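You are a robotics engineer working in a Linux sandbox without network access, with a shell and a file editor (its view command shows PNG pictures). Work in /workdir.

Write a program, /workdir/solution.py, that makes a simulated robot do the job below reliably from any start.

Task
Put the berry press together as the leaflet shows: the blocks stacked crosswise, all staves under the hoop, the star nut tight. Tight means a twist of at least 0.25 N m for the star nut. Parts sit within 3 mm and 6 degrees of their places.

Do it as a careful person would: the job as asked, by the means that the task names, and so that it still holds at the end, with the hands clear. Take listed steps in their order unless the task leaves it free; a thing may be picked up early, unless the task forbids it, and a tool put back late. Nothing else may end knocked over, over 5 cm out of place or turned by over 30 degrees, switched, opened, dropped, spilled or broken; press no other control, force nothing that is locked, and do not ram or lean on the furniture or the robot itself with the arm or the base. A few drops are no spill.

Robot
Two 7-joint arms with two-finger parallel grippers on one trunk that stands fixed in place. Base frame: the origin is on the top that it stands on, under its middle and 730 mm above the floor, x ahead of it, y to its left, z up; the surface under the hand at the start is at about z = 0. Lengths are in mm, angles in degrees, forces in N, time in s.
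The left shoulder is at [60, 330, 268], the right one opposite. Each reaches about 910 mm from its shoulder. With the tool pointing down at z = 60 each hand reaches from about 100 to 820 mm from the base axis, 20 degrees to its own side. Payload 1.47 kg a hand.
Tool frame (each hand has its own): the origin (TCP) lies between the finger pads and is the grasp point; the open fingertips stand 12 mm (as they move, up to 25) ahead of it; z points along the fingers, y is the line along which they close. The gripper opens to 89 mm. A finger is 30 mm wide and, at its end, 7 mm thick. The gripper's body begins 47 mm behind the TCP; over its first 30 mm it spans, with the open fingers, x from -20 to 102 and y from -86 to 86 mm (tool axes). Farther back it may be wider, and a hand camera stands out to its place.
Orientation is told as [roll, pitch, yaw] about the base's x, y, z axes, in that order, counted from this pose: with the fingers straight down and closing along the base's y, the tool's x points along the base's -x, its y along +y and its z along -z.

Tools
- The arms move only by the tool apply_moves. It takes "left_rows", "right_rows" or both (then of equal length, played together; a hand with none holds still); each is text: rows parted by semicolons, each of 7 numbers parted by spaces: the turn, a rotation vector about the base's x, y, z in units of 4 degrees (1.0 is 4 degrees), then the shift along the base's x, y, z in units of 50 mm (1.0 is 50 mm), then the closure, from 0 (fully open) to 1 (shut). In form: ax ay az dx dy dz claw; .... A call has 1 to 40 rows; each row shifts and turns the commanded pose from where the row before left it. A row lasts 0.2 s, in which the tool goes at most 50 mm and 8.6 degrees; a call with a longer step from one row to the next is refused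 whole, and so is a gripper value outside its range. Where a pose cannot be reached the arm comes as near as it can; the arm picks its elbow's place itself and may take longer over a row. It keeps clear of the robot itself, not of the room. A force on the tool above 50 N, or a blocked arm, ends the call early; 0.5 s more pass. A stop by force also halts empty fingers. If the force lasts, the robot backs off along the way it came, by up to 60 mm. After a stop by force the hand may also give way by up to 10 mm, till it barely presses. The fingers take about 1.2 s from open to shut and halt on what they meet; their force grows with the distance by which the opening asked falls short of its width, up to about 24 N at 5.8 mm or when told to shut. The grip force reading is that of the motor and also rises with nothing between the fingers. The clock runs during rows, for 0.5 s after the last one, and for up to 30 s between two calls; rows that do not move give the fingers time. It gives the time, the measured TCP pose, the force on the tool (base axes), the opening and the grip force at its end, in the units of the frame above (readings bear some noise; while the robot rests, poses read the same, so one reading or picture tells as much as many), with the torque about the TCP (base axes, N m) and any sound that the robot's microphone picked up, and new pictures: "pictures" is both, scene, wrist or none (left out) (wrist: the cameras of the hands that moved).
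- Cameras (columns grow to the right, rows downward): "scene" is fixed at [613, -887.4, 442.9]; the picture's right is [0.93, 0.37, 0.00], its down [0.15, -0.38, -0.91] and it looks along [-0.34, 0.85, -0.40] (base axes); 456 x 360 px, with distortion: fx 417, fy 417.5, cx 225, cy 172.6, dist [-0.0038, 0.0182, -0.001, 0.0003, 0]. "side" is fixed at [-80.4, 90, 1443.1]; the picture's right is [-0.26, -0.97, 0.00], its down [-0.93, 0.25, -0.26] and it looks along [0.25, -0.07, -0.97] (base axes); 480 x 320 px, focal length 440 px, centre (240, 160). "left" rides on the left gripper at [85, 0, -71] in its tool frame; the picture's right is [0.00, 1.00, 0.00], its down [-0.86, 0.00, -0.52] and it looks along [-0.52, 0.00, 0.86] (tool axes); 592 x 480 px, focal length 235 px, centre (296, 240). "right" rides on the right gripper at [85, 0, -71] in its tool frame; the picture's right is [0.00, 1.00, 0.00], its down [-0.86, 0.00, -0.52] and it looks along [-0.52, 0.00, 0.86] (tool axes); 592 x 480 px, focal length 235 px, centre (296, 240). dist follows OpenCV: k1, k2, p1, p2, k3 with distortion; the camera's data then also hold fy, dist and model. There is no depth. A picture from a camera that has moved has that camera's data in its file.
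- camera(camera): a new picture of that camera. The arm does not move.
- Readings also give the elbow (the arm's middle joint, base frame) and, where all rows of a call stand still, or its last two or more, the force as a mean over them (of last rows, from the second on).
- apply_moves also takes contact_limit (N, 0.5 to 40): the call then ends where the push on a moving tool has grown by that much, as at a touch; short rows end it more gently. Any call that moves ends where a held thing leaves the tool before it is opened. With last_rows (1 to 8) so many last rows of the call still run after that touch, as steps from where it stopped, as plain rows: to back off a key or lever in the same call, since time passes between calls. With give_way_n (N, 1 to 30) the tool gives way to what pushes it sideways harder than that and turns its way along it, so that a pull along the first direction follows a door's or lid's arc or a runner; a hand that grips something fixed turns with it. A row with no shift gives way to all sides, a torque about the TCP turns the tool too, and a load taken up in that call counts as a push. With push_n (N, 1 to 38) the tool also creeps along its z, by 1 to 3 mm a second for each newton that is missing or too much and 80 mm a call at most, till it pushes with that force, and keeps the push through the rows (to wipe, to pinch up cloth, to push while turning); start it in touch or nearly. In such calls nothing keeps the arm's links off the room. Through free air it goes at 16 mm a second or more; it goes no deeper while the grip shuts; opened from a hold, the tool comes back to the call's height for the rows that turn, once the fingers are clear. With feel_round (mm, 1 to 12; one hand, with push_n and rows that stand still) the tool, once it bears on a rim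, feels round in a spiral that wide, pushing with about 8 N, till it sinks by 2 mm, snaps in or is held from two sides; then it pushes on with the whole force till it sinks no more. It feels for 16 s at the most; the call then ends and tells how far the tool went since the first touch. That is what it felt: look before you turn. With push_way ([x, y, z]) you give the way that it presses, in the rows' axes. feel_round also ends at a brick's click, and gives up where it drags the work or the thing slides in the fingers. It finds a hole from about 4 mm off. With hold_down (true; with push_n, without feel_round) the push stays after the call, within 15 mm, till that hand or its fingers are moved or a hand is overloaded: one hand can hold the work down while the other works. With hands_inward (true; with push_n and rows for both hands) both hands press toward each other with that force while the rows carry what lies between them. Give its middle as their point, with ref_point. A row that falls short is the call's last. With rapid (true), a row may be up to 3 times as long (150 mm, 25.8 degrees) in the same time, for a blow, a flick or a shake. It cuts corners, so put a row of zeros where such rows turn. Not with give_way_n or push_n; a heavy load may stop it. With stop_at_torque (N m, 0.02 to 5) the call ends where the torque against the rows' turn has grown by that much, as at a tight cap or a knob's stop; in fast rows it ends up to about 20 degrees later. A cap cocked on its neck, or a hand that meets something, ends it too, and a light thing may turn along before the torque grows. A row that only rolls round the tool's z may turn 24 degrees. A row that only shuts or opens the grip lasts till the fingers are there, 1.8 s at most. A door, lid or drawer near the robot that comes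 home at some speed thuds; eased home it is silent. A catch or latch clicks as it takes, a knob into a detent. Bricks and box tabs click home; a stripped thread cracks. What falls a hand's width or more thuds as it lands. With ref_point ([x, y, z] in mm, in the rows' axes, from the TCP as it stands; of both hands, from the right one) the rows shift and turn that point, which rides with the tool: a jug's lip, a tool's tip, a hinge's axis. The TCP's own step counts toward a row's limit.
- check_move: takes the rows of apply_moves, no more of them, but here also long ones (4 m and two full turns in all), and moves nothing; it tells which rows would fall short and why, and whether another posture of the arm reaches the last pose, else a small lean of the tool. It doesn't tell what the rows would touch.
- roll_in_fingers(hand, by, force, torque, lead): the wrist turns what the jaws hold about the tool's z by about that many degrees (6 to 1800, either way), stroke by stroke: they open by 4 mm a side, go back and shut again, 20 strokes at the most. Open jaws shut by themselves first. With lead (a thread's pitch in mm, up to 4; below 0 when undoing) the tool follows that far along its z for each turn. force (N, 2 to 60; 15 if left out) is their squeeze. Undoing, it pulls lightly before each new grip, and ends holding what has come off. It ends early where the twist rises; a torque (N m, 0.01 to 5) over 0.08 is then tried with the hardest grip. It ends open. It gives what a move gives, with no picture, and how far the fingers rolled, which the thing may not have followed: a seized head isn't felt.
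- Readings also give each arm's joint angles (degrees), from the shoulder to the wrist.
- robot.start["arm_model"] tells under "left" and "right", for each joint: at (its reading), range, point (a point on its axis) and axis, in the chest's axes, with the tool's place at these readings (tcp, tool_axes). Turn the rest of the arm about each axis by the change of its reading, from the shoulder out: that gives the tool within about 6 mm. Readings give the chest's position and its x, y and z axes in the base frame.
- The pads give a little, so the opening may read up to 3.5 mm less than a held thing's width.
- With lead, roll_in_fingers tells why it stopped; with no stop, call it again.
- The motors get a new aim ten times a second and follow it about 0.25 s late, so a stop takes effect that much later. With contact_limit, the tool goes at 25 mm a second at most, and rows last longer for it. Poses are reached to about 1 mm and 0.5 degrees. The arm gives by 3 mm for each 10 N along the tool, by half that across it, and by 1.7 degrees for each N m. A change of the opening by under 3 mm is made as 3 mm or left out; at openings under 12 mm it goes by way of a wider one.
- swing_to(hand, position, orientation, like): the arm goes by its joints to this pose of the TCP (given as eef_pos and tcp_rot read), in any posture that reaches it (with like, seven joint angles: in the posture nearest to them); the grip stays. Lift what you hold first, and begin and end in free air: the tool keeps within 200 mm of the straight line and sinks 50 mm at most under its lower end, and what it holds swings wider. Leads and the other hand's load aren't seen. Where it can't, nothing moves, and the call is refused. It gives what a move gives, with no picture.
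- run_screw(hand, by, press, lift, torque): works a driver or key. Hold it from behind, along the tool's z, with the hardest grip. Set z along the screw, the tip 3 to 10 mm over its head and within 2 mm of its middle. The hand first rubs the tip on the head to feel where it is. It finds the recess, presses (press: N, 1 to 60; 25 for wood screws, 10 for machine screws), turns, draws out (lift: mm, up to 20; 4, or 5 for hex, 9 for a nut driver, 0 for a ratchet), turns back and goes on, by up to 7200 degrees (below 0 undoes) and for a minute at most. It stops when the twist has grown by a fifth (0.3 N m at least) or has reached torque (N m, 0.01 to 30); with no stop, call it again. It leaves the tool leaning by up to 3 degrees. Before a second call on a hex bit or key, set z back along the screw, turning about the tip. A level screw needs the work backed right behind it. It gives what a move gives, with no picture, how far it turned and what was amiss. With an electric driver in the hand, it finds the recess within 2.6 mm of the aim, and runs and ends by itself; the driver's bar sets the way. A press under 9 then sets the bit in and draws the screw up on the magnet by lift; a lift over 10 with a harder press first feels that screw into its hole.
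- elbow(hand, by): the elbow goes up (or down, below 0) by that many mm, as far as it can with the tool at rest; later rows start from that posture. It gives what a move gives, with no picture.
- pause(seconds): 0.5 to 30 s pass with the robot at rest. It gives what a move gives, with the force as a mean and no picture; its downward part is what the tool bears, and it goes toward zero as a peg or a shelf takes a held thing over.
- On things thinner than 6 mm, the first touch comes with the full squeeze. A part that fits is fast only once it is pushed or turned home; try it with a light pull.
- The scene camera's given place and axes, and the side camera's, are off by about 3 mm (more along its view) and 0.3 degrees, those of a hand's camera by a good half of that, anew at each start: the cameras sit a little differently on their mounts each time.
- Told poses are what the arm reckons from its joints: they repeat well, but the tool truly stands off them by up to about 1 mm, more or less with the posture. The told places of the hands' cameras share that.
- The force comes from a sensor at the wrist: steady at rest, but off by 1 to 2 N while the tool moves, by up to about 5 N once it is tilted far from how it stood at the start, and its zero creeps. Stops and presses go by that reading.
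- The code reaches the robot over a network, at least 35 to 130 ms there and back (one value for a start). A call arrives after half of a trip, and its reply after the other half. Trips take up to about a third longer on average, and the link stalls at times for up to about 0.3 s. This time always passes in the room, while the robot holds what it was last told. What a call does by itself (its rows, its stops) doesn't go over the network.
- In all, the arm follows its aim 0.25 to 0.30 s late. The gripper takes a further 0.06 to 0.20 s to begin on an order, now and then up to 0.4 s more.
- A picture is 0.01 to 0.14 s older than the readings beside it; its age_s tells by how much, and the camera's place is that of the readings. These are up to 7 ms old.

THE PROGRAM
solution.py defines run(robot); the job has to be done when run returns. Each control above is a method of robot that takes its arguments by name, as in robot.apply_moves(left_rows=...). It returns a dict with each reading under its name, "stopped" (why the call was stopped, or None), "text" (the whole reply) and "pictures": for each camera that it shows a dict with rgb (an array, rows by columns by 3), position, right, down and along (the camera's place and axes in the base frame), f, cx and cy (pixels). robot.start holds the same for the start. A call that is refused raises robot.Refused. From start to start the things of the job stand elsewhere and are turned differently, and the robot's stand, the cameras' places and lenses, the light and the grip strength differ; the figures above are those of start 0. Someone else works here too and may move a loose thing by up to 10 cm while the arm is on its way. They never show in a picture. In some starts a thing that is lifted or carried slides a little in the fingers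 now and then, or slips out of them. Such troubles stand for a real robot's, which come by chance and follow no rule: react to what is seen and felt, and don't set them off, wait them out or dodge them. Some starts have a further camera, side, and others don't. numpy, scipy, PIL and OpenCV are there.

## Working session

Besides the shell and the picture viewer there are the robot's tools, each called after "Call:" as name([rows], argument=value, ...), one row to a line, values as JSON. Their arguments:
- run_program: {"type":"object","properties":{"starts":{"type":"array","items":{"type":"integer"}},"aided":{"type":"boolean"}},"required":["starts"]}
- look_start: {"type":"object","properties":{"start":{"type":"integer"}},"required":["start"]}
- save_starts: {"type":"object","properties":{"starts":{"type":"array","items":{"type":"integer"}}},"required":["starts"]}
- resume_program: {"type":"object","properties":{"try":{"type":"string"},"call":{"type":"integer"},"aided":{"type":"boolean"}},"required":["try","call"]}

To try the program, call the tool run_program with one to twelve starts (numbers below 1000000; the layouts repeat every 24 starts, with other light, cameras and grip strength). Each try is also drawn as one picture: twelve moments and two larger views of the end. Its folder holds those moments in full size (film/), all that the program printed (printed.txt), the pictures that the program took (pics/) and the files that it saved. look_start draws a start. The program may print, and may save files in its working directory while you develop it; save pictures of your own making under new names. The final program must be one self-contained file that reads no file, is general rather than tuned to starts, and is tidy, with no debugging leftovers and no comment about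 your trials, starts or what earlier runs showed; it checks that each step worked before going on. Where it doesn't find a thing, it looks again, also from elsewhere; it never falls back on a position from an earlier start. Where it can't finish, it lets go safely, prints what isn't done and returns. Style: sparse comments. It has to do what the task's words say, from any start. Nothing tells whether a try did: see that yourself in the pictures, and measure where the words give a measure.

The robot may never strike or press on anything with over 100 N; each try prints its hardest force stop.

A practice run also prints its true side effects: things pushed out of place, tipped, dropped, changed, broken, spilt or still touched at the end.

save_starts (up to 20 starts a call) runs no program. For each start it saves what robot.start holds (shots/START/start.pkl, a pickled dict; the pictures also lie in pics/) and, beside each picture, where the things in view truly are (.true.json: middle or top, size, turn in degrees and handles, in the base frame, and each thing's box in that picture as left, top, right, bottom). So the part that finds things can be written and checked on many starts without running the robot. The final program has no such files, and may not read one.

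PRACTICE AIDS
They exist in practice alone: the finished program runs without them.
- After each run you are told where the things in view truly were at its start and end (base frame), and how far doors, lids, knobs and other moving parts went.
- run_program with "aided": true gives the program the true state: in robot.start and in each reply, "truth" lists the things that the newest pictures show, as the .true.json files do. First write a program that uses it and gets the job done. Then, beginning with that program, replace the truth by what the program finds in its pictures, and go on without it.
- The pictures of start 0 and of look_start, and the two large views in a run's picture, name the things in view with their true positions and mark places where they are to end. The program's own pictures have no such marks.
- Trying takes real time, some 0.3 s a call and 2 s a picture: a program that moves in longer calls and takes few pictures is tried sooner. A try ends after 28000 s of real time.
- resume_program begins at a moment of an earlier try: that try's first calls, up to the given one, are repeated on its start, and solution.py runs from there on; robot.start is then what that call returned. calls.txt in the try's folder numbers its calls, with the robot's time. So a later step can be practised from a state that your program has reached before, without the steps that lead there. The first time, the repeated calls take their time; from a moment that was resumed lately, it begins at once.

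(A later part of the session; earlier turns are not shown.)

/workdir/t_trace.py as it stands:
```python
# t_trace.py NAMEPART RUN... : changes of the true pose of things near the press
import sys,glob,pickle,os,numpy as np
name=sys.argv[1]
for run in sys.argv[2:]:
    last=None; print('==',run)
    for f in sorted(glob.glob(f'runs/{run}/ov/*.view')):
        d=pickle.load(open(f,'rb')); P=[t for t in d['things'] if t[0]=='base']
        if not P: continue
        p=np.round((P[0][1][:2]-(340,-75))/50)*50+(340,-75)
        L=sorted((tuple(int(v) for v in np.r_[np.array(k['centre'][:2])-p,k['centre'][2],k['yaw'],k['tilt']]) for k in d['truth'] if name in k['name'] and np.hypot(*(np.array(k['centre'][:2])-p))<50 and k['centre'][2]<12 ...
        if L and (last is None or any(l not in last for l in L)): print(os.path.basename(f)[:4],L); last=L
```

```bash
cd /workdir; ./brief 035_start1 035_start17 035_start19 035_start20 | grep -v "REFUSED\|SURVEY" | cut -c1-170; python3 t_trace.py plate 035_start17 035_start20 035_start1
```

```text
== 035_start1
 219   387  455 TROUBLE no clear way for the left arm
 226   403  467 TROUBLE could not make out or take hold of: block
 226   403  467 FIND [array([  93.85, -154.6 ,   12.91])]
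 233   411  472   GONE ['block (93.9 -154.6 12.9) y-152.1 t0.0 sc0.25L']
 248   425  483 AUDIT 5
 371   607  674 TROUBLE the right hand did not get through
 372   608  677 FIND [array([493.84, -52.  , 134.44])]
 408   649  720 AUDIT 5
 503   812  912 AUDIT 5
 523   849  962   LOWER  calls 6 height -2.0 side (-0.8 -1.1)
 542   874  980 AUDIT 5
 597   965 1085 AUDIT 5
 611   992 1112 TROUBLE the stave has met something too early
 612   993 1113 FIND [array([365.27, 164.41, 123.57]), array([365.27, 164.41, 123.57])]
 671  1082 1201 AUDIT 4
 791  1311 1514 ABORT nut engaged
 791  1311 1514 END undone [] robot time 1343
== 035_start17
 204   365  451 PLAN upper blocks 4.1s block (151.0 43.3 11.0) y77.2 t90.0 sc0.83L right ASIDE to (225.4 95.5 18.9) gap 7.4 16.4 cost 5.7 2.0 0.8 w 26 op 41 38 tilt 0 0
 215   391  466 TROUBLE the right hand did not get through
 216   392  466 FIND [array([149.23,  44.31,  57.62])]
 229   410  482 PLAN upper blocks 0.7s block (148.4 34.8 11.1) y76.1 t90.0 sc0.77L right ASIDE to (225.4 95.5 20.9) gap 3.2 21.5 cost 25.2 1.5 7.1 w 74 op 83 86 tilt 45 4
 270   489  562 PLAN upper blocks 1.1s block (146.0 -392.6 16.5) y-149.4 t5.9 sc0.70 right ASIDE to (225.4 95.5 20.9) gap 4.1 24.1 cost 26.2 3.3 6.3 w 22 op 44 34 tilt 40
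 274   496  566 TROUBLE the block is out of reach this way
 274   496  567 PLAN upper blocks 1.0s block (146.0 -392.6 16.5) y30.6 t5.9 sc0.70 right ASIDE to (225.4 95.5 20.9) gap 4.1 16.5 cost 22.7 3.3 12.5 w 22 op 44 34 tilt 40 
 278   504  572 TROUBLE the block is out of reach this way
 278   504  576 PLAN upper blocks 4.1s stave (200.0 -487.5 58.0) y116.2 t0.0 sc0.67L right ASIDE to (375.4 -244.5 58.1) gap 30.0 30.0 cost 3.5 2.0 3.1 w 12 op 34 24 tilt 
 298   542  618 PLAN upper blocks 0.9s block (146.0 -392.6 16.5) y-149.4 t5.9 sc0.70 right ASIDE to (225.4 95.5 20.9) gap 4.2 21.5 cost 21.9 1.5 6.3 w 74 op 89.0 86 tilt 
 413   753  879 TROUBLE the left hand did not get through
 414   754  882 FIND [array([498.02,  90.59, 195.5 ])]
 504   905 1072    SOUND ['thud']
 504   905 1072 TROUBLE the right arm was stopped on its way
 505   906 1073 FIND [array([ 450.44, -193.45,  221.81])]
 546   957 1116 AUDIT 5
 598  1050 1234    SOUND ['thud']
 598  1050 1234 TROUBLE the stave has met something too early
 599  1051 1236 FIND [array([365.17, 106.58, 180.8 ]), array([365.17, 106.58, 180.8 ])]
 683  1204 1407 TROUBLE could not make out or take hold of: stave
 683  1204 1407 FIND [array([285.75,  95.67,  57.9 ])]
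 745  1302 1512 TROUBLE could not make out or take hold of: stave
 745  1302 1512 FIND [array([ 375.32, -244.46,   58.06])]
 830  1442 1711 ABORT nut engaged
 830  1442 1711 END undone [] robot time 1544
== 035_start19
 110   177  230 TROUBLE could not make out or take hold of: strainer
 110   177  230 FIND [array([337.84, 211.65,  17.56])]
 136   197  246   GONE ['strainer (337.8 211.7 17.6) y75.0 t0.0 sc0.76L']
 239   407  486 PLAN upper blocks 3.3s block (149.2 408.9 16.6) y159.4 t6.8 sc0.70 left ASIDE to (225.3 403.5 20.6) gap 8.3 7.0 cost 10.4 1.5 10.6 w 74 op 89.0 86 tilt 41
 280   482  570 PLAN upper blocks 2.6s block (209.6 -281.1 21.0) y-24.8 t0.0 sc0.71L left ASIDE to (225.3 193.5 20.8) gap 17.2 22.1 cost 4.2 1.8 3.5 w 22 op 44 34 tilt 15
 311   533  616 TROUBLE no clear way for the right arm
 321   549  628 TROUBLE no clear way for the right arm
 390   671  767 TROUBLE the left hand did not get through
 391   672  768 FIND [array([536.48, 297.29, 176.12])]
 569   981 1156 TROUBLE could not make out or take hold of: stave
 569   981 1156 FIND [array([365.57, 203.51,  57.74])]
 595  1002 1171   GONE ['stave (365.6 203.5 57.7) y-60.0 t0.0 sc0.01L']
 608  1031 1199    SOUND ['thud']
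 608  1031 1199 TROUBLE the stave has met something too early
 609  1032 1202 FIND [array([365.23, 253.53, 148.81]), array([365.23, 253.53, 148.81])]
 700  1174 1392 PLAN staves 15.2s stave (526.3 384.1 8.9) y-3.5 t89.9 sc0.61 left ASIDE to (365.3 383.5 57.6) gap 2.3 12.7 cost 18.3 3.0 8.8 w 31 op 53 43 tilt 32 60
 721  1228 1447 TROUBLE could not make out or take hold of: stave
 721  1228 1447 FIND [array([365.71, 383.86,  57.56])]
 741  1246 1462   GONE ['stave (365.7 383.9 57.6) y-90.0 t0.0 sc0.02L']
 821  1398 1681 ABORT nut engaged
 821  1398 1681 END undone [] robot time 1495
== 035_start20
 202   331  406 TROUBLE no clear way for the left arm
 242   400  475 PLAN upper blocks 1.7s block (176.6 -376.4 19.9) y132.3 t13.3 sc0.74 right ASIDE to (224.7 -264.8 21.1) gap 4.1 29.6 cost 21.7 3.3 8.4 w 22 op 44 34 tilt 
 535   923 1084 PLAN star nut 0.8s star nut (215.4 -479.7 31.5) y7.4 t0.0 sc0.52L right ASIDE to (324.7 -444.8 8.1) gap 25.5 29.7 cost 3.2 2.0 2.7 w 44 op 66 56 tilt 20 2
 574   993 1203 ABORT nut engaged
 574   993 1203 END undone [] robot time 1062
== 035_start17
0137 [(25, 0, 71, -89, 0)]
0142 [(26, 1, 48, -88, 0)]
0159 [(-26, 2, 71, 87, 0), (26, 1, 48, -88, 0)]
0163 [(-24, 0, 48, 89, 0), (28, 1, 48, -90, 0)]
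== 035_start20
0142 [(26, 0, 72, -90, 0)]
0147 [(26, 1, 48, -89, 0)]
0163 [(-26, 0, 71, 90, 0), (26, 1, 48, -89, 0)]
0168 [(-25, -1, 48, 90, 0), (26, 1, 48, -89, 0)]
0221 [(-25, -1, 48, 90, 0), (27, 1, 48, -89, 0)]
0242 [(-25, -1, 48, 90, 0), (26, 1, 48, -89, 0)]
0323 [(-25, -1, 48, 90, 0), (27, 1, 48, -89, 0)]
== 035_start1
0138 [(25, 2, 71, -89, 0)]
0143 [(26, 2, 48, -88, 0)]
0159 [(-26, -1, 71, 90, 0), (26, 2, 48, -88, 0)]
0164 [(-25, 0, 48, 91, 0), (26, 2, 48, -89, 0)]
```

```bash
cd /workdir && wc -l src/*.py && ./lg 035_start18 304 330 all
```

```text
   109 src/a_base.py
   190 src/b_arm.py
   204 src/c_shapes.py
   291 src/d_vision.py
   246 src/e_search.py
   422 src/f_plan.py
    99 src/g_scene.py
    74 src/h_pilot.py
   267 src/i_watch.py
   300 src/j_job.py
  2202 total
 304   560  639    refine block (361.4 -74.2 95.1) y-89.9 t0.1 sc0.56L moved (-0.1 -0.0 0.0) 0.0 ERR(0.4 0.8 0.1) true y-90.0 t0 True
 304   560  639    press moved (0.2 -0.2 0.0) 0.11 (340.2 -74.8 8.2 -0.1 0.1 -0.0)
 304   560  639   CHECK block (361.4 -74.2 95.1) y-89.9 t0.1 sc0.56L seated (0.8 0.1) ERR(0.4 0.8 0.1) true y-90.0 t0 
 304   560  641 PLAN upper blocks 1.6s block (153.6 -279.1 17.2) y9.6 t6.8 sc0.73 right ASIDE to (225.6 94.1 20.9) gap 9.2 20.6 cost 12.8 0.0 6.3 w 22 op 44 34 tilt 38 45
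 305   563  642       . apply r (361.3 -75.0 193.0) (-0.1 0.0 180.0) F (0.1 -0.3 0.5) op 85.9 j7 40 
 306   564  643       . apply r (361.4 -74.8 192.7) (-0.1 -0.1 180.0) F (-0.1 -0.2 0.4) op 44.4 j7 40 
 307   569  647       . swing r (166.8 -276.2 202.2) (-1.2 38.3 9.0) F (0.6 -0.2 0.6) op 44.4 j7 -170 
 310   575  651       . apply r (166.6 -276.3 84.6) (-1.2 38.3 8.9) F (0.1 -0.2 0.6) op 44.4 j7 -172 
 311   575  652    refine block (153.7 -279.2 17.2) y9.6 t6.9 sc0.77 moved (0.1 -0.1 0.1) 0.1 ERR(0.7 -0.2 -0.8) true y-170.0 t7 
 312   578  654       . apply r (166.9 -276.4 34.6) (-1.2 38.3 8.9) F (0.2 -0.2 0.8) op 44.4 j7 -174 
 313   580  656       . apply r (166.8 -276.5 34.4) (-1.2 38.3 8.9) F (0.0 -0.4 0.7) op 22.1 j7 -174 
 314   582  659       . apply r (167.1 -276.1 202.4) (-1.2 38.4 8.9) F (0.2 -0.6 -0.1) op 22.1 j7 -170 
 315   582  660    REFUSED swing_to it found no way there; nothing moved
 316   588  668       . swing r (269.7 -470.0 349.7) (0.1 0.1 80.1) F (0.0 -0.4 0.1) op 22.1 j7 66 
 317   592  672       . swing r (209.2 94.4 196.2) (-0.2 45.1 180.0) F (0.2 -0.5 0.1) op 22.1 j7 121 
 319   592  673    load block (224.1 94.4 180.8) y179.9 t0.1 sc0.16 in hand (-0.2 0.1 -0.3) (-0.0 0.0 0.1) ERR(3.1 0.4 7.8) true y0.0 t48
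 320   598  684       . apply r (210.2 94.1 67.8) (-0.2 45.1 179.9) F (0.0 -1.0 1.2) op 22.1 j7 139 stopped in row 5 (right hand): TOUCH
 320   598  684 TROUBLE the block has met something too early
 321   599  687       . apply r (210.2 94.1 67.8) (-0.1 45.1 179.9) F (0.2 -1.2 0.7) op 22.1 j7 139 
 321   599  687   REPLAN put 0
 322   601  690       . apply r (210.1 93.4 194.8) (-0.2 45.1 179.9) F (-0.3 -0.9 -0.1) op 22.1 j7 121 
 324   601  691    load block (224.6 93.4 179.4) y179.8 t0.1 sc0.17 in hand (-0.3 0.0 -0.3) (0.0 0.0 -0.0) ERR(3.6 -0.6 8.4) true y0.0 t48
 325   607  698       . apply r (211.0 93.6 67.7) (-0.1 45.1 179.9) F (-0.2 -0.9 1.3) op 22.1 j7 139 stopped in row 5 (right hand): TOUCH
 325   607  698 TROUBLE the block has met something too early
 326   608  701       . apply r (211.0 93.7 67.6) (-0.1 45.1 180.0) F (-0.2 -1.1 0.8) op 22.1 j7 139 
 326   608  701   REPLAN put 0
 327   610  704       . apply r (211.0 94.0 195.2) (-0.2 45.1 179.9) F (0.2 -0.7 -0.1) op 22.1 j7 121 
 329   610  705    load block (225.0 94.0 179.8) y179.8 t0.1 sc0.14 in hand (-0.3 0.0 -0.3) (0.0 0.0 -0.0) ERR(3.0 -0.0 7.8) true y0.0 t48
 330   616  714       . apply r (211.1 93.7 67.7) (-0.1 45.1 180.0) F (-0.4 -0.7 1.0) op 22.1 j7 140 stopped in row 5 (right hand): TOUCH
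 330   616  714 TROUBLE the block has met something too early
```

```bash
cd /workdir && cat src/j_job.py
```

```text
# ---------------------------------------------------------------- the job

PATIENCE = 20
TIGHT, PITCH = 0.45, 1.75
PECKS = np.r_[[vec(0, 0, 0)], polar(1.4, (0, 180, 90, 270)), polar(2.8, (0, 180)), polar(2, (45, 135, 225, 315)), polar(2.8, (90, 270))]


class Job:
    def __init__(self, robot):
        self.robot, self.scene = robot, Scene()
        self.arms = [Arm(robot, name) for name in HANDS]
        self.planner = Planner(self.arms, self.scene)
        self.pilot = Pilot(self.planner)
        self.watch = Watch(self.arms, self.scene, self.pilot)
        self.doubts, self.tries, self.tight = [], 0, False

    def work(self):
        self.watch.survey()
        attempts = collections.Counter()
        while self.scene.undone():
            progress = sum(bool(thing.seat) for thing in self.scene.parts)
            attempts[progress] += 1
            if attempts[progress] > PATIENCE:
                raise Trouble(f'no headway with the {self.scene.undone()[0].name}')
            try:
                self.recover()
                if self.scene.undone():
                    self.step(self.scene.undone()[0])
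            except Lost as lost:
                self.doubts.append(lost.things)
            except Trouble:
                pass

    def let_go(self):
        """Puts down what is still held and takes the hands away."""
        for arm in self.arms:
            for _ in range(3):
                with contextlib.suppress(Trouble):
                    if arm.load and not arm.empty:
                        self.put(arm, self.planner.put_down(arm, []))
        for arm in self.arms:
            with contextlib.suppress(Trouble):
                self.pilot.park(arm)

    def recover(self):
        """Notes what has slipped out of a hand, and finds what is no longer where it was."""
        for arm in self.arms:
            if arm.load:
                arm.grip(0)
                if arm.empty:
                    self.doubts.append([arm.load])
                    self.scene.things.remove(arm.load)
                    arm.load = None
        if self.doubts and not any(arm.load for arm in self.arms):
            self.watch.find_missing([thing.middle for things in self.doubts for thing in things])
            self.doubts.clear()

    def step(self, stage):
        for arm in self.arms:
            if arm.load:
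                self.tries += 1
                wanted = arm.load.shape is stage.shape and self.tries < 4 and not self.doubts and not self.scene.intruders(arm.load)
                return self.put(arm, self.planner.put_down(arm, self.scene.goals(stage) if wanted else []))
        move, self.tries = self.plan(stage), 0
        self.approach(move)
        if isinstance(move, Shove):
            return self.shove(move)
        self.pick(move)
        self.put(move.arm, move.put)

    def plan(self, stage):
        scene, planner = self.scene, self.planner
        things = [thing for thing in scene.all(stage.shape) if not thing.seat]
        if not things:
            raise Lost([])
        intruders = scene.intruders()
        for margin in (3, 1, -1):
            if intruders:
                move = planner.clear_press(intruders, stage, margin)
            else:
                move = planner.next_move(things, scene.goals(stage), margin)
            if move:
                return move
        for arm in self.arms:
            arm.shunned.clear()
        raise Lost(intruders or things)

    def approach(self, move):
        """Brings the fingers down by the thing, after a close look at it."""
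        arm, thing, way = move.arm, move.thing, move.pick
        thing.pose = way.pose
        self.pilot.make_way(arm)
        arm.grip(way.opening)
        with arm.trying(way.hand):
            self.pilot.fly(arm, way.top, way.joints)
            if not arm.reaches(backed_off(way.hand), way.hand):
                raise Trouble(f'the {thing.shape.name} is out of reach this way')
        views = [arm.look()]
        self.watch.confirm(arm, views[0])
        with arm.trying(way.hand):
            arm.go(backed_off(way.hand), contact_limit=8)
            views.append(arm.look())
            self.watch.refine(thing, views)
            hand = thing.pose @ way.grasp.pose
            if self.planner.space(arm, [thing]).gap(hand, way.grasp.width, way.opening) < min(0, way.gap - 1):
                raise Trouble(f'no room for the fingers at the {thing.shape.name}')
            arm.move(backed_off(hand, 35), backed_off(hand, 10), hand, pace=(5, 5, 2.5), contact_limit=4)
            if arm.pose.gap(hand)[0] > 3:
                raise Lost([thing])

    def shove(self, move):
        arm, thing = move.arm, move.thing
        thing.pose, thing.moves = thing.pose.shifted(move.by - 4 * unit(move.by)), thing.moves + 1
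        arm.shift(move.by, pace=4, contact_limit=6)
        back = arm.aim.shifted(-3 * unit(move.by))
        arm.go(back, backed_off(back), pace=(3, 10))
        self.check(arm, thing, None)

    @staticmethod
    def pick(move):
        arm, thing, way = move.arm, move.thing, move.pick
        with arm.trying(way.hand):
            arm.grip(0)
            if not -5 < arm.opening - way.grasp.width < 3:
                arm.grip(way.opening)
                raise Lost([thing])
        arm.load, arm.hold, arm.width, arm.taken = thing, arm.pose.inv() @ thing.pose, arm.opening, way
        arm.hold.t[1] = way.grasp.pose.inv().t[1]
        thing.seat, thing.moves = None, thing.moves + 1
        near = backed_off(arm.aim)
        arm.go(backed_off(arm.aim, 24), near, raised(near, arm.carried), pace=(6, 15, 25))

    def put(self, arm, way):
        thing, stage, seat = arm.load, ASIDE, None
        if isinstance(way.pose, Goal):
            stage, seat = way.pose.stage, way.pose.seat
        screwed = seat and thing.shape is NUT
        way = wound_back(arm, way) if screwed else way
        with arm.trying(way.hand):
            self.pilot.fly(arm, way.top, way.joints)
            if not arm.reaches(way.hand):
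                raise Trouble(f'the {thing.shape.name} cannot be put down this way')
        target = self.line_up(arm, way, stage)
        self.lower(arm, target, stage)
        if seat and not stage.guided:
            self.trim(arm, target)
        if screwed:
            self.screw_on(arm, seat)
        else:
            self.release(arm, way, target)
            self.check(arm, thing, seat)

    def line_up(self, arm, way, stage):
        """Brings the load over its place by sight, and gives the pose that it is to have there."""
        thing, target = arm.load, way.pose.shifted(-EZ * stage.drop)
        in_press = self.scene.press.pose.inv() @ target
        space = self.planner.space(arm, [thing])
        for look in range(4):
            view = arm.look()
            self.watch.follow_load(arm, view)
            if stage is not ASIDE:
                target = self.watch.refine_press([view]) @ in_press
            elif not look and not self.doubts:
                self.watch.confirm(arm, view)
            hand = target @ arm.hold.inv()
            lowest = hand.shifted(EZ * stage.drop)
            if max(lowest.gap(way.hand)) > 2.5:
                if min(space.gap(lowest, way.grasp.width, way.opening), space.ground_gap(lowest, way.grasp.width)) < 0:
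                    raise Trouble(f'the {thing.shape.name} has slid in the fingers')
            hover = hand.shifted(EZ * stage.hover)
            error = max(arm.aim.gap(hover))
            if error > 0.3 and not arm.move(hover, contact_limit=8):
                if stage is ASIDE and arm.pose.gap(hover)[0] < 15:
                    break
                self.doubts.append([thing] + [self.scene.press] * (stage is not ASIDE))
                raise Trouble(f'the {thing.shape.name} has met something too early')
            if error < 2:
                break
        return target

    def lower(self, arm, target, stage):
        """Feels the load down into its place, trying all round where it catches on an edge."""
        tare, start = arm.force, arm.aim
        floor = start.t[2] - (arm.load.pose.t[2] - target.t[2]) - 25
        touches = []
        for peck in PECKS @ turn(EZ, heading(start.R[:, 0])).T:
            if touches:
                arm.go(*(Pose((*xy, max(touches) + 2.5), start.R) for xy in (arm.aim.t[:2], (start.t + peck)[:2])), pace=3)
            for _ in range(4):
                self.touch_down(arm, floor, 7 if touches and stage.guided else 3.5)
                side = (arm.force - tare) * (1, 1, 0)
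                if norm(side) > 1.5:
                    arm.shift(unit(side) * min(1.5, norm(side) / 5))
                if arm.load.pose.t[2] - target.t[2] < stage.drop:
                    return
                touches.append(arm.pose.t[2])
                if touches[-1] > min(touches[:-1], default=np.inf) - 1 and norm(side) < 1.5:
                    break
            if not stage.guided:
                return
        self.doubts.append([self.scene.press, arm.load])
        raise Trouble(f'the {arm.load.shape.name} does not go in')

    @staticmethod
    def touch_down(arm, floor, force=3.5):
        arm.shift(EZ * (floor - arm.aim.t[2]), pace=1.3, contact_limit=force)
        if arm.empty:
            raise Trouble(f'the {arm.load.shape.name} has slipped out')

    def trim(self, arm, target):
        """Sets the load down anew as long as the hand has come down beside its aim."""
        for _ in range(3):
            error = (target.t - arm.load.pose.t) * (1, 1, 0)
            if norm(error) < 0.8:
                return
            arm.move(arm.aim.shifted(2 * EZ), arm.aim.shifted(2 * EZ + 0.8 * error), pace=2, contact_limit=5)
            self.touch_down(arm, arm.aim.t[2] - 8)

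    @staticmethod
    def release(arm, way, target):
        thing, arm.load = arm.load, None
        thing.pose, thing.level = Pose((*thing.pose.t[:2], target.t[2]), target.R), True
        arm.grip(way.opening)
        arm.go(backed_off(arm.aim, 24), backed_off(arm.aim), pace=(6, 13))

    def check(self, arm, thing, seat):
        """Looks how the thing has come to lie; from all round, if it is not plainly in its seat."""
        views, released = [arm.look()], thing.pose
        if self.watch.review(thing, views) and thing.level:
            if not seat or np.less(misfit(thing, self.watch.refine_press(views) @ seat), GOOD_FIT).all():
                thing.seat = seat
                return
        thing.pose, thing.level = released, True
        if seat:
            self.watch.audit(self.watch.press_views(arm))
        if not seat or not self.watch.complete():
            raise Lost([thing])

    def screw_on(self, arm, seat):
        """Starts the nut on the thread, runs it down and makes sure that it has come to bear."""
        nut, home = arm.load, self.scene.press.pose @ seat
        arm.move(*(arm.aim.turned(turn(EZ, -by), nut.pose.t) for by in (90, 180, 270)), push_n=4, stop_at_torque=0.3)
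        held_at = arm.pose.t[2]
        arm.shift(EZ * 5, pace=1, contact_limit=4)
        if arm.empty or arm.pose.t[2] > held_at + 3:
            raise Trouble('the star nut did not take the thread')
        arm.load, nut.pose, nut.seat = None, home, seat
        for _ in range(3):
            for _ in range(6):
                arm.roll(900, torque=TIGHT, lead=PITCH)
                if 'rose to the torque' in (arm.stopped or '') or 'shut on nothing' in (arm.stopped or ''):
                    break
            tight, grip = 'rose to the torque' in (arm.stopped or ''), arm.aim
            excess = self.feel_top(arm, home.t[2] + NUT_HEIGHT)
            if excess < -10:
                nut.seat = None
                raise Lost([nut])
            self.tight = tight and excess < 4
            if self.tight:
                return
            arm.grip(70)
            arm.go(grip, pace=3, contact_limit=8)
            if tight:
                arm.roll(-360, torque=2 * TIGHT, lead=-PITCH)
        arm.go(backed_off(arm.aim), pace=8)

    @staticmethod
    def feel_top(arm, height):
        """Touches what is under the hand with shut fingers, and tells how far that stands above a height."""
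        arm.go(backed_off(arm.aim), pace=8)
        above = arm.aim
        arm.grip(0)
        arm.shift(EZ * (height - 12 + reach(0) - above.t[2]), pace=1.3, contact_limit=3)
        excess = arm.pose.t[2] - reach(0) - height
        arm.go(above, pace=8)
        return excess


def wound_back(arm, way):
    """The same way with the wrist turned back, so that it has nearly a whole turn ahead."""
    sense = np.sign(arm.chain.forward(way.joints[None])[3][0, 6, 2])
    back = 150 - sense * way.joints[6]
    spin = turn(EZ, back), way.pose.t
    wound = Way(way.pose.turned(*spin), way.grasp, way.cost)
    wound.opening, wound.top, wound.joints = way.opening, way.top.turned(*spin), way.joints + sense * back * np.eye(7)[6]
    return wound


ASIDE = Stage('aside', None, [], 12, 0, guided=False)


def run(robot):
    job = Job(robot)
    try:
        job.work()
    except Trouble as trouble:
        print(f'Stopped: {trouble}.')
    job.let_go()
    undone = [stage.name for stage in job.scene.undone()] + ['tightening the star nut'] * (not job.tight)
    print('Not done: ' + ', '.join(undone) if undone else 'The press is put together and the star nut is tight.')
```

```bash
cd /workdir && cat src/f_plan.py
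```

```text
# ---------------------------------------------------------------- grasps

class Grasp:
    """The hand's pose in a thing's frame. A final grasp may also set the thing into the press."""

    def __init__(self, pose, width, cost=0.0, final=True):
        self.pose, self.width, self.cost, self.final = pose, width, cost, final


def pinches(anchor, closing, tilts, depth, width, cost=0.0, final=True, down=-EZ):
    """Grasps with the fingertips so deep past the anchor, leaning by each tilt."""
    for tilt in tilts:
        approach = turn(closing, tilt) @ down
        R = np.c_[np.cross(closing, approach), closing, approach]
        yield Grasp(hand_at(vec(*anchor) + depth * approach, R, width), width, cost, final)


def both_ways(*values):
    return sorted({sign * value for value in values for sign in (1, -1)})


def stave_grasps():
    yield from pinches((0, 0, 39), EY, [0], 11, 12)
    yield from pinches((0, 0, 39), EY, both_ways(12, 24), 11, 12, 2)
    for z, cost in ((28, 2), (12, 3), (40, 5)):
        yield from pinches((0, 0, z), EY, both_ways(30, 45, 60, 90), 4, 12, cost, False)
        yield from pinches((0, 0, z), EX, both_ways(0, 15, 30, 45), 4, 31, cost, False)
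        for tilt in both_ways(30, 45, 60, 90):
            above = (13.5 * np.cos(np.radians(tilt)) - 3.5) * np.sign(tilt)
            yield from pinches((0, -above, z), EX, [tilt], 0, 31, cost + 1, False)


def block_grasps():
    for depth, cost in ((3, 0), (-2, 1.5)):
        yield from pinches((0, 0, 0), EX, both_ways(0, 15, 30, 45, 60), depth, 74, cost)
        for x in both_ways(0, 12, 24):
            yield from pinches((x, 0, 0), EY, both_ways(0, 15, 30, 45), depth, 22, cost + (x / 9) ** 2, abs(x) < 20)
    for x, side in itertools.product(both_ways(0, 20), (1, -1)):
        yield from pinches((x, 0, 0), EZ, both_ways(0, 20, 40), -1, 26, 2, False, side * EY)
        yield from pinches((x, -9 * side, 0), EZ, both_ways(40), 0, 26, 6, False, side * EY)


def plate_grasps():
    for side, closing in itertools.product((1, -1), (EY, -EY)):
        yield from pinches((28 * side, 25, 10), closing, [0], 0, 48.3)
        yield from pinches((28 * side, 25, 11.4), closing, [12 * side * closing[1]], 0, 48.3, 9)
        yield from pinches((0, 25.5, 10), closing, [20 * side], 0, 50, 1, False)


def plate_shoves():
    """A finger's corner set into the notch, or shut fingers set by the rim, each with the way that it pushes."""
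    for closing, anchor in itertools.product((EY, -EY), ((0, 33.5, 29.6), (0, 37, 31.6))):
        for grasp in pinches(anchor, closing, (45, -45), 15, 54, anchor[1] / 2):
            yield grasp, 35 * EY
    for a, side, (tilt, radius) in itertools.product((25, 90, 155), (1, -1), ((0, 71), (30, 77), (45, 85))):
        for grasp in pinches(polar(radius, a, 10), polar(side, a - 90), [side * tilt], 0, 0):
            yield grasp, polar(-45, a)


def nut_grasps():
    yield from pinches((0, 0, 32), EY, [0], 0, 44)
    for closing, width in ((EY, 44), (EX, 49.5)):
        yield from pinches((0, 0, 38), closing, both_ways(20, 30, 45, 60, 90), 9, width, 2, False)


def spins(step):
    return [Pose(R=turn(EZ, yaw)) for yaw in range(0, 360, step)]


def flips(height):
    return [Pose(), Pose(height * EZ, turn(EY, 180))]


GRASPS = {STRAINER: [*pinches((-2.6, 0, 12), EY, [30], 0, 21), *pinches((2.6, 0, 12), EY, [-30], 0, 21, 3)],
          DISC: [*pinches((0, 0, 2.5), EY, [0], 0, 58), *pinches((-6, 0, 7), EY, [20], 0, 58, 3), *pinches((6, 0, 7), EY, [-20], 0, 58, 3)],
          HOOP: [*pinches((0, 66, 2), EY, [0], 0, 23), *pinches((0, 66, 2), -EY, [0], 0, 23)],
          PLATE: [*plate_grasps()], BLOCK: [*block_grasps()], STAVE: [*stave_grasps()], NUT: [*nut_grasps()]}
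SHOVES = {PLATE: [*plate_shoves()]}
ROUND = (STRAINER, DISC, HOOP, NUT)
SPINS = {STRAINER: spins(15), PLATE: spins(360), BLOCK: spins(180), DISC: spins(15), STAVE: spins(180), HOOP: spins(12), NUT: spins(60)}
FLIPS = {PLATE: flips(16), BLOCK: flips(0), DISC: flips(10), STAVE: flips(0)}


def twins(thing):
    """All the poses in which the thing looks as it does."""
    return [thing.pose @ flip @ spin for flip in FLIPS.get(thing.shape, [Pose()]) for spin in SPINS[thing.shape]]


def misfit(thing, seat):
    """How far the thing is from a seat, in mm and in degrees."""
    pose = min(twins(thing), key=lambda twin: twin.gap(seat)[1])
    distance = norm(pose(thing.shape.middle) - seat(thing.shape.middle))
    return distance, angle(pose.R[:, 2], seat.R[:, 2]) if thing.shape in ROUND else pose.gap(seat)[1]


# ---------------------------------------------------------------- planning

NEAR, CRUISE = 50.0, 168.0
STEEPEST, STEEPEST_IN_PRESS = 63.0, 35.0


def backed_off(hand, by=NEAR):
    """The hand drawn back as steeply as the thing between its fingers allows."""
    return hand.shifted(by * unit(EZ - hand.R[:, 1] * hand.R[2, 1]))


def raised(hand, carried=np.empty((0, 3))):
    """The hand lifted until it, and the points that it carries, pass over everything on the mat."""
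    lowest = hand(np.r_[hand_corners(20).reshape(-1, 3), carried])[:, 2].min()
    return hand.shifted(EZ * max(0, CRUISE - lowest))


def hand_gap(points, hand, opening, offsets=np.zeros((1, 3))):
    """The least distance between the points and the hand, when that is shifted by each of the offsets."""
    middles, halves = hand_boxes(opening)
    points = points[norm(points[:, :2] - hand(vec(20, 0, -70))[:2]) < 170]
    local = hand.local(points - offsets[:, None]).reshape(-1, 3)
    low, high = (middles - halves).min(0) - 30, (middles + halves).max(0) + 30
    local = local[((local > low) & (local < high)).all(1)].astype(np.float32)
    gaps = [30.0]
    for middle, half in zip(middles.astype(np.float32), halves.astype(np.float32)):
        near = local[np.abs(local[:, 2] - middle[2]) < half[2] + min(gaps)]
        gaps.append(box_distance(near - middle, half).min(initial=30))
    return min(gaps)


def steepest(pose):
    return STEEPEST_IN_PRESS if isinstance(pose, Goal) else STEEPEST


def crowding(gap, margin):
    return 25 * max(0, 1 - gap / (6 + 2 * margin)) ** 2


class Way:
    """A way down to a hand pose that has been checked for room."""

    def __init__(self, pose, grasp, cost):
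        self.pose, self.grasp, self.cost = pose, grasp, cost
        self.hand = pose @ grasp.pose
        self.opening = self.gap = self.top = self.joints = None


class Move:
    def __init__(self, arm, thing, pick, put):
        self.arm, self.thing, self.pick, self.put = arm, thing, pick, put
        self.cost = pick.cost + pick.grasp.cost + put.cost


class Shove:
    def __init__(self, arm, thing, pick, by):
        self.arm, self.thing, self.pick, self.by = arm, thing, pick, by


class Space:
    """What one arm has to keep clear of."""

    def __init__(self, arm, points, scene):
        self.arm, self.points, self.scene = arm, points, scene

    def tall(self):
        return cKDTree(self.points[self.points[:, 2] > 100])

    def ground_gap(self, hand, width):
        tip = reach(width)
        ends = [(x, y * (width / 2 + 3), tip - z) for x, z in ((-15, 4), (-12, 0), (0, 0), (12, 0), (15, 4)) for y in (-1, 1)]
        points = hand(np.r_[ends, hand_corners(width)[2:].reshape(-1, 3)])
        return (points[:, 2] - self.scene.ground(points)).min()

    def gap(self, hand, width, opening):
        """The room round the open hand on its way down, and round the fingers as they close."""
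        near = backed_off(hand)
        rise = np.arange(0, raised(near).t[2] - near.t[2] + 25, 25)
        offsets = np.r_[np.linspace(0, near.t - hand.t, 4, endpoint=False), near.t - hand.t + np.outer(rise, EZ)]
        return min(hand_gap(self.points, hand, opening, offsets), hand_gap(self.points, hand, width))

    def link_gap(self, joints):
        return self.tall.query(links(self.arm.chain.forward(joints)[2])[:, -8:])[0].min(1) - LINK_RADIUS

    def ways(self, poses, grasp, shape):
        """Those ways to these poses of a thing in which the hand points down enough."""
        ways = []
        for pose in poses:
            R = pose.R @ grasp.pose.R
            tilt = angle(R[:, 2], -EZ)
            if tilt < steepest(pose) and abs(R[2, 1]) < 0.45:
                way = Way(pose, grasp, tilt / 15 + (tilt / 50) ** 4 + 3 * max(0, -R[2, 0]) + 10 * abs(R[2, 1]))
                if self.ground_gap(way.hand, grasp.width) > 1.2 and not any(max(way.hand.gap(bad)) < 20 for bad in self.arm.shunned):
                    way.top = raised(backed_off(way.hand), grasp.pose.local(shape.skin))
                    ways.append(way)
        return ways

    def within_reach(self, ways):
        if not ways:
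            return []
        high, high_ok = self.arm.chain.solve([way.top for way in ways])
        low, low_ok = self.arm.chain.solve([way.hand for way in ways], high)
        gaps = self.link_gap(low)
        for way, joints, strain, gap in zip(ways, high, np.maximum(strains(high), strains(low)), gaps):
            way.joints = joints
            way.cost += strain + crowding(gap, 6)
        ok = high_ok & low_ok & (gaps > 0) & (np.abs(high - low).max(1) < 70) & (low[:, 3] < 171)
        return sorted(itertools.compress(ways, ok), key=lambda way: way.cost)

    def clear(self, way, widenings, margin):
        """Chooses how far to open the fingers and adds the cost of that; false if there is no room."""
        best = np.inf
        for extra, cost in widenings:
            if cost < best:
                opening = min(FULL_OPENING, way.grasp.width + extra)
                gap = self.gap(way.hand, way.grasp.width, opening)
                if gap >= margin and cost + crowding(gap, margin) < best:
                    best, way.opening, way.gap = cost + crowding(gap, margin), opening, gap
        way.cost += best
        return np.isfinite(best)


def strains(joints):
    """A cost for postures near a joint's end, at full stretch or with the wrist straight."""
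    q = np.abs(joints)
    excess = np.c_[(q[:, 6] - 120) / 25, (q[:, 4] - 100) / 30, (q[:, 3] - 158) / 5, (60 - q[:, 3]) / 12, (30 - joints[:, 5]) / 10]
    return np.sum(np.maximum(excess, 0) ** 2, 1) + q[:, 6] / 180 + q[:, 0] / 90


PICK_WIDENINGS = ((22, 0), (15, 1), (9, 5))
PUT_WIDENINGS = ((12, 0), (7, 1))


def best_put(space, shape, grasp, goals, margin):
    best = None
    for way in space.within_reach(space.ways(goals, grasp, shape)):
        if best and way.cost > best.cost - 1:
            break
        if space.clear(way, PUT_WIDENINGS, margin) and (not best or way.cost < best.cost):
            best = way
    return best


def best_move(space, thing, goals, grasps, margin, put_margin, limit):
    """The cheapest way for this arm to take the thing to one of the goals, if there is one under the limit."""
    poses, best, puts = twins(thing), None, {}
    grasps = [g for g in grasps if any((goal.R @ g.pose.R)[2, 2] < -np.cos(np.radians(steepest(goal))) for goal in goals)]
    picks = [way for grasp in grasps for way in space.ways(poses, grasp, thing.shape)]
    for pick in sorted(space.within_reach(picks), key=lambda way: way.cost + way.grasp.cost):
        grasp = pick.grasp
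        if pick.cost + grasp.cost + min((put.cost for put in puts.values() if put), default=0) > limit:
            break
        if puts.get(grasp, True) and space.clear(pick, PICK_WIDENINGS, margin) and pick.cost + grasp.cost < limit:
            if grasp not in puts:
                puts[grasp] = best_put(space, thing.shape, grasp, goals, put_margin)
            if puts[grasp] and pick.cost + grasp.cost + puts[grasp].cost < limit:
                best = Move(space.arm, thing, pick, puts[grasp])
                limit = best.cost - 0.5
    return best


def lying(R):
    """The nearest turn in which one of the thing's axes is upright."""
    k = np.abs(R[2]).argmax()
    axis = R[:, k] * np.sign(R[2, k])
    return turn(np.cross(axis, EZ), angle(axis, EZ)) @ R


def upright(thing):
    return max(twin.R[2, 2] for twin in twins(thing)) > 0.9


def resting(shape, spot, R):
    """The poses in which a shape that is turned by R, and then about the vertical, rests on a spot."""
    lift = spot - R @ shape.middle
    lift[2] = spot[2] - (shape.skin @ R[2]).min()
    return [Pose(lift, R).turned(turn(EZ, yaw), spot) for yaw in range(0, 360, 30)]


class Planner:
    """Chooses the next thing to carry, and how."""

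    def __init__(self, arms, scene):
        self.arms, self.scene = arms, scene

    def space(self, arm, without=()):
        other, = (a for a in self.arms if a is not arm)
        skins = [thing.skin for thing in self.scene.things if thing not in without]
        return Space(arm, np.concatenate(skins + [other.home_skin]), self.scene)

    def spots(self, thing):
        """Free places on the mat, the roomiest and nearest first."""
        grid = self.scene.mat.pose(vec(*itertools.product(range(-120, 131, 10), range(-380, 381, 10), [MAT])))
        others = [t for t in self.scene.things if t is not thing and t.shape is not UNDERLAY]
        taken = np.concatenate([t.skin for t in others] + [[t.middle for t in others]])
        room = cKDTree(taken[:, :2]).query(grid[:, :2])[0] - np.abs(thing.shape.skin[:, :2]).max()
        liking = np.minimum(room, 65) - norm(grid - thing.middle) / 40
        liking[room < 10] = -np.inf
        spots = []
        while len(spots) < 6 and np.isfinite(liking.max()):
            spots.append(grid[liking.argmax()])
            liking[norm(grid - spots[-1]) < 100] = -np.inf
        return spots

    def covering(self, thing, without=()):
        """The loose things that lie over this one."""
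        points = thing.pose(thing.shape.core)
        return [other for other in self.scene.parts if other is not thing and other not in without
                and hidden(points + 300 * EZ, points, [other]).any()]

    def cheapest(self, things, goals, grasps, margins, without=()):
        best = None
        for thing in things:
            if self.covering(thing, without):
                continue
            for arm in sorted(self.arms, key=lambda arm: -arm.side * thing.middle[1]):
                space = self.space(arm, [thing, *without])
                best = best_move(space, thing, goals, grasps, *margins, best.cost - 0.5 if best else np.inf) or best
            if best and best.cost < 7:
                break
        return best

    def to_seat(self, things, goals, margin, without=()):
        grasps = [grasp for grasp in GRASPS[things[0].shape] if grasp.final]
        return self.cheapest(things, goals, grasps, (margin, 0.3), without)

    def aside(self, thing, margin, turns, goals=(), without=()):
        """A move to a free place; with goals, to one from which the thing can go on toward them."""
        for R in turns:
            for spot in self.spots(thing):
                poses = resting(thing.shape, spot, R)
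                for _ in range(3):
                    move = self.cheapest([thing], poses, GRASPS[thing.shape], (margin, 3), without)
                    if not move:
                        break
                    if not goals or self.goes_on(thing, move.put.pose, goals, without):
                        return move
                    poses = [pose for pose in poses if pose.gap(move.put.pose)[1] > 40]
        return None

    def goes_on(self, thing, pose, goals, without):
        real, thing.pose = thing.pose, pose
        move = self.to_seat([thing], goals, 3, without) if upright(thing) else self.aside(thing, 3, [np.eye(3)], (), without)
        thing.pose = real
        return move and move.cost < 25

    @staticmethod
    def turns(thing):
        """The ways to put the thing down: upright, as it lies, or halfway round if it is upside down."""
        R = lying(thing.pose.R)
        if upright(thing):
            return [np.eye(3)]
        return [np.eye(3), turn(EY, 90) if R[2, 2] < -0.9 else R]

    def next_move(self, things, goals, margin):
        """A move to a seat, or else one that makes it possible."""
        move = self.to_seat(things, goals, margin)
        if move and move.cost < 16:
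            return move
        for thing in sorted(things, key=lambda thing: -thing.skin[:, 2].max()):
            if not upright(thing) and thing.moves < 6:
                turning = self.aside(thing, margin, [np.eye(3)], goals)
                if turning and (not move or turning.cost < move.cost):
                    return turning
        for thing in things:
            move = move or thing.moves < 6 and (self.make_room(thing, goals, margin) or self.shove(thing, margin))
        return move

    def shove(self, thing, margin):
        """A push along the ground that frees a thing which cannot be taken where it lies."""
        shoves = []
        for arm, (grasp, by) in itertools.product(self.arms, SHOVES.get(thing.shape, ()) if upright(thing) else ()):
            space = self.space(arm, [thing])
            for way in space.within_reach(space.ways(twins(thing), grasp, thing.shape)):
                step = way.pose.R @ by * (1, 1, 0)
                way.opening, way.gap = grasp.width, space.gap(way.hand, grasp.width, grasp.width)
                free = cKDTree(space.points[space.points[:, 2] > MAT + 1]).query(thing.skin + step)[0].min()
                if min(way.gap, free - 3, space.gap(way.hand.shifted(step), grasp.width, grasp.width)) >= margin:
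                    way.cost += grasp.cost + crowding(way.gap, margin)
                    shoves.append(Shove(arm, thing, way, step))
        return min(shoves, key=lambda shove: shove.pick.cost, default=None)

    def make_room(self, thing, goals, margin, depth=2):
        """A move that puts the thing aside, or one of those that stand in the way of that."""
        move = self.aside(thing, margin, self.turns(thing), goals)
        if move or not depth:
            return move
        neighbours = sorted((t for t in self.scene.parts if t is not thing and not t.seat and t.moves < 4),
                            key=lambda t: norm(t.middle - thing.middle))[:5]
        for without in [[t] for t in neighbours] + [neighbours + self.covering(thing)]:
            wanted = goals and self.to_seat([thing], goals, margin, without)
            wanted = wanted or self.aside(thing, margin, self.turns(thing), (), without)
            for blocker in self.blockers(wanted, margin) if wanted else ():
                move = self.make_room(blocker, (), margin, depth - 1)
                if move:
                    return move
        return None

    def blockers(self, move, margin):
        ways = (move.pick, move.put)
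        return self.covering(move.thing) + [
            thing for thing in self.scene.parts if thing is not move.thing and not thing.seat
            and any(Space(move.arm, thing.skin, self.scene).gap(w.hand, w.grasp.width, w.opening) < margin + 3 for w in ways)]

    def clear_press(self, intruders, stage, margin):
        """A move that takes a stray part in the press to its seat, or out."""
        for thing in intruders:
            move = len(intruders) == 1 and thing.shape is stage.shape and self.to_seat([thing], self.scene.goals(stage), margin)
            move = move or self.aside(thing, margin, self.turns(thing))
            if move:
                return move
        return None

    def put_down(self, arm, goals):
        """A way to put the load down as it now sits in the fingers: at one of the goals, or aside, or back where it lay."""
        thing, space, taken = arm.load, self.space(arm, [arm.load]), arm.taken
        grasp, hanging = Grasp(arm.hold.inv(), arm.width + 1), taken.hand @ arm.hold
        places = [resting(thing.shape, spot + lift * EZ, R) for R, lift in ((np.eye(3), 0), (lying(hanging.R), 0), (hanging.R, 6))
                  for spot in self.spots(thing)]
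        for poses in [goals] + places:
            way = best_put(space, thing.shape, grasp, poses, 0.3)
            if way:
                return way
        way = Way(hanging, grasp, 0)
        way.opening, way.top, way.joints = taken.opening, taken.top, taken.joints
        return way
```

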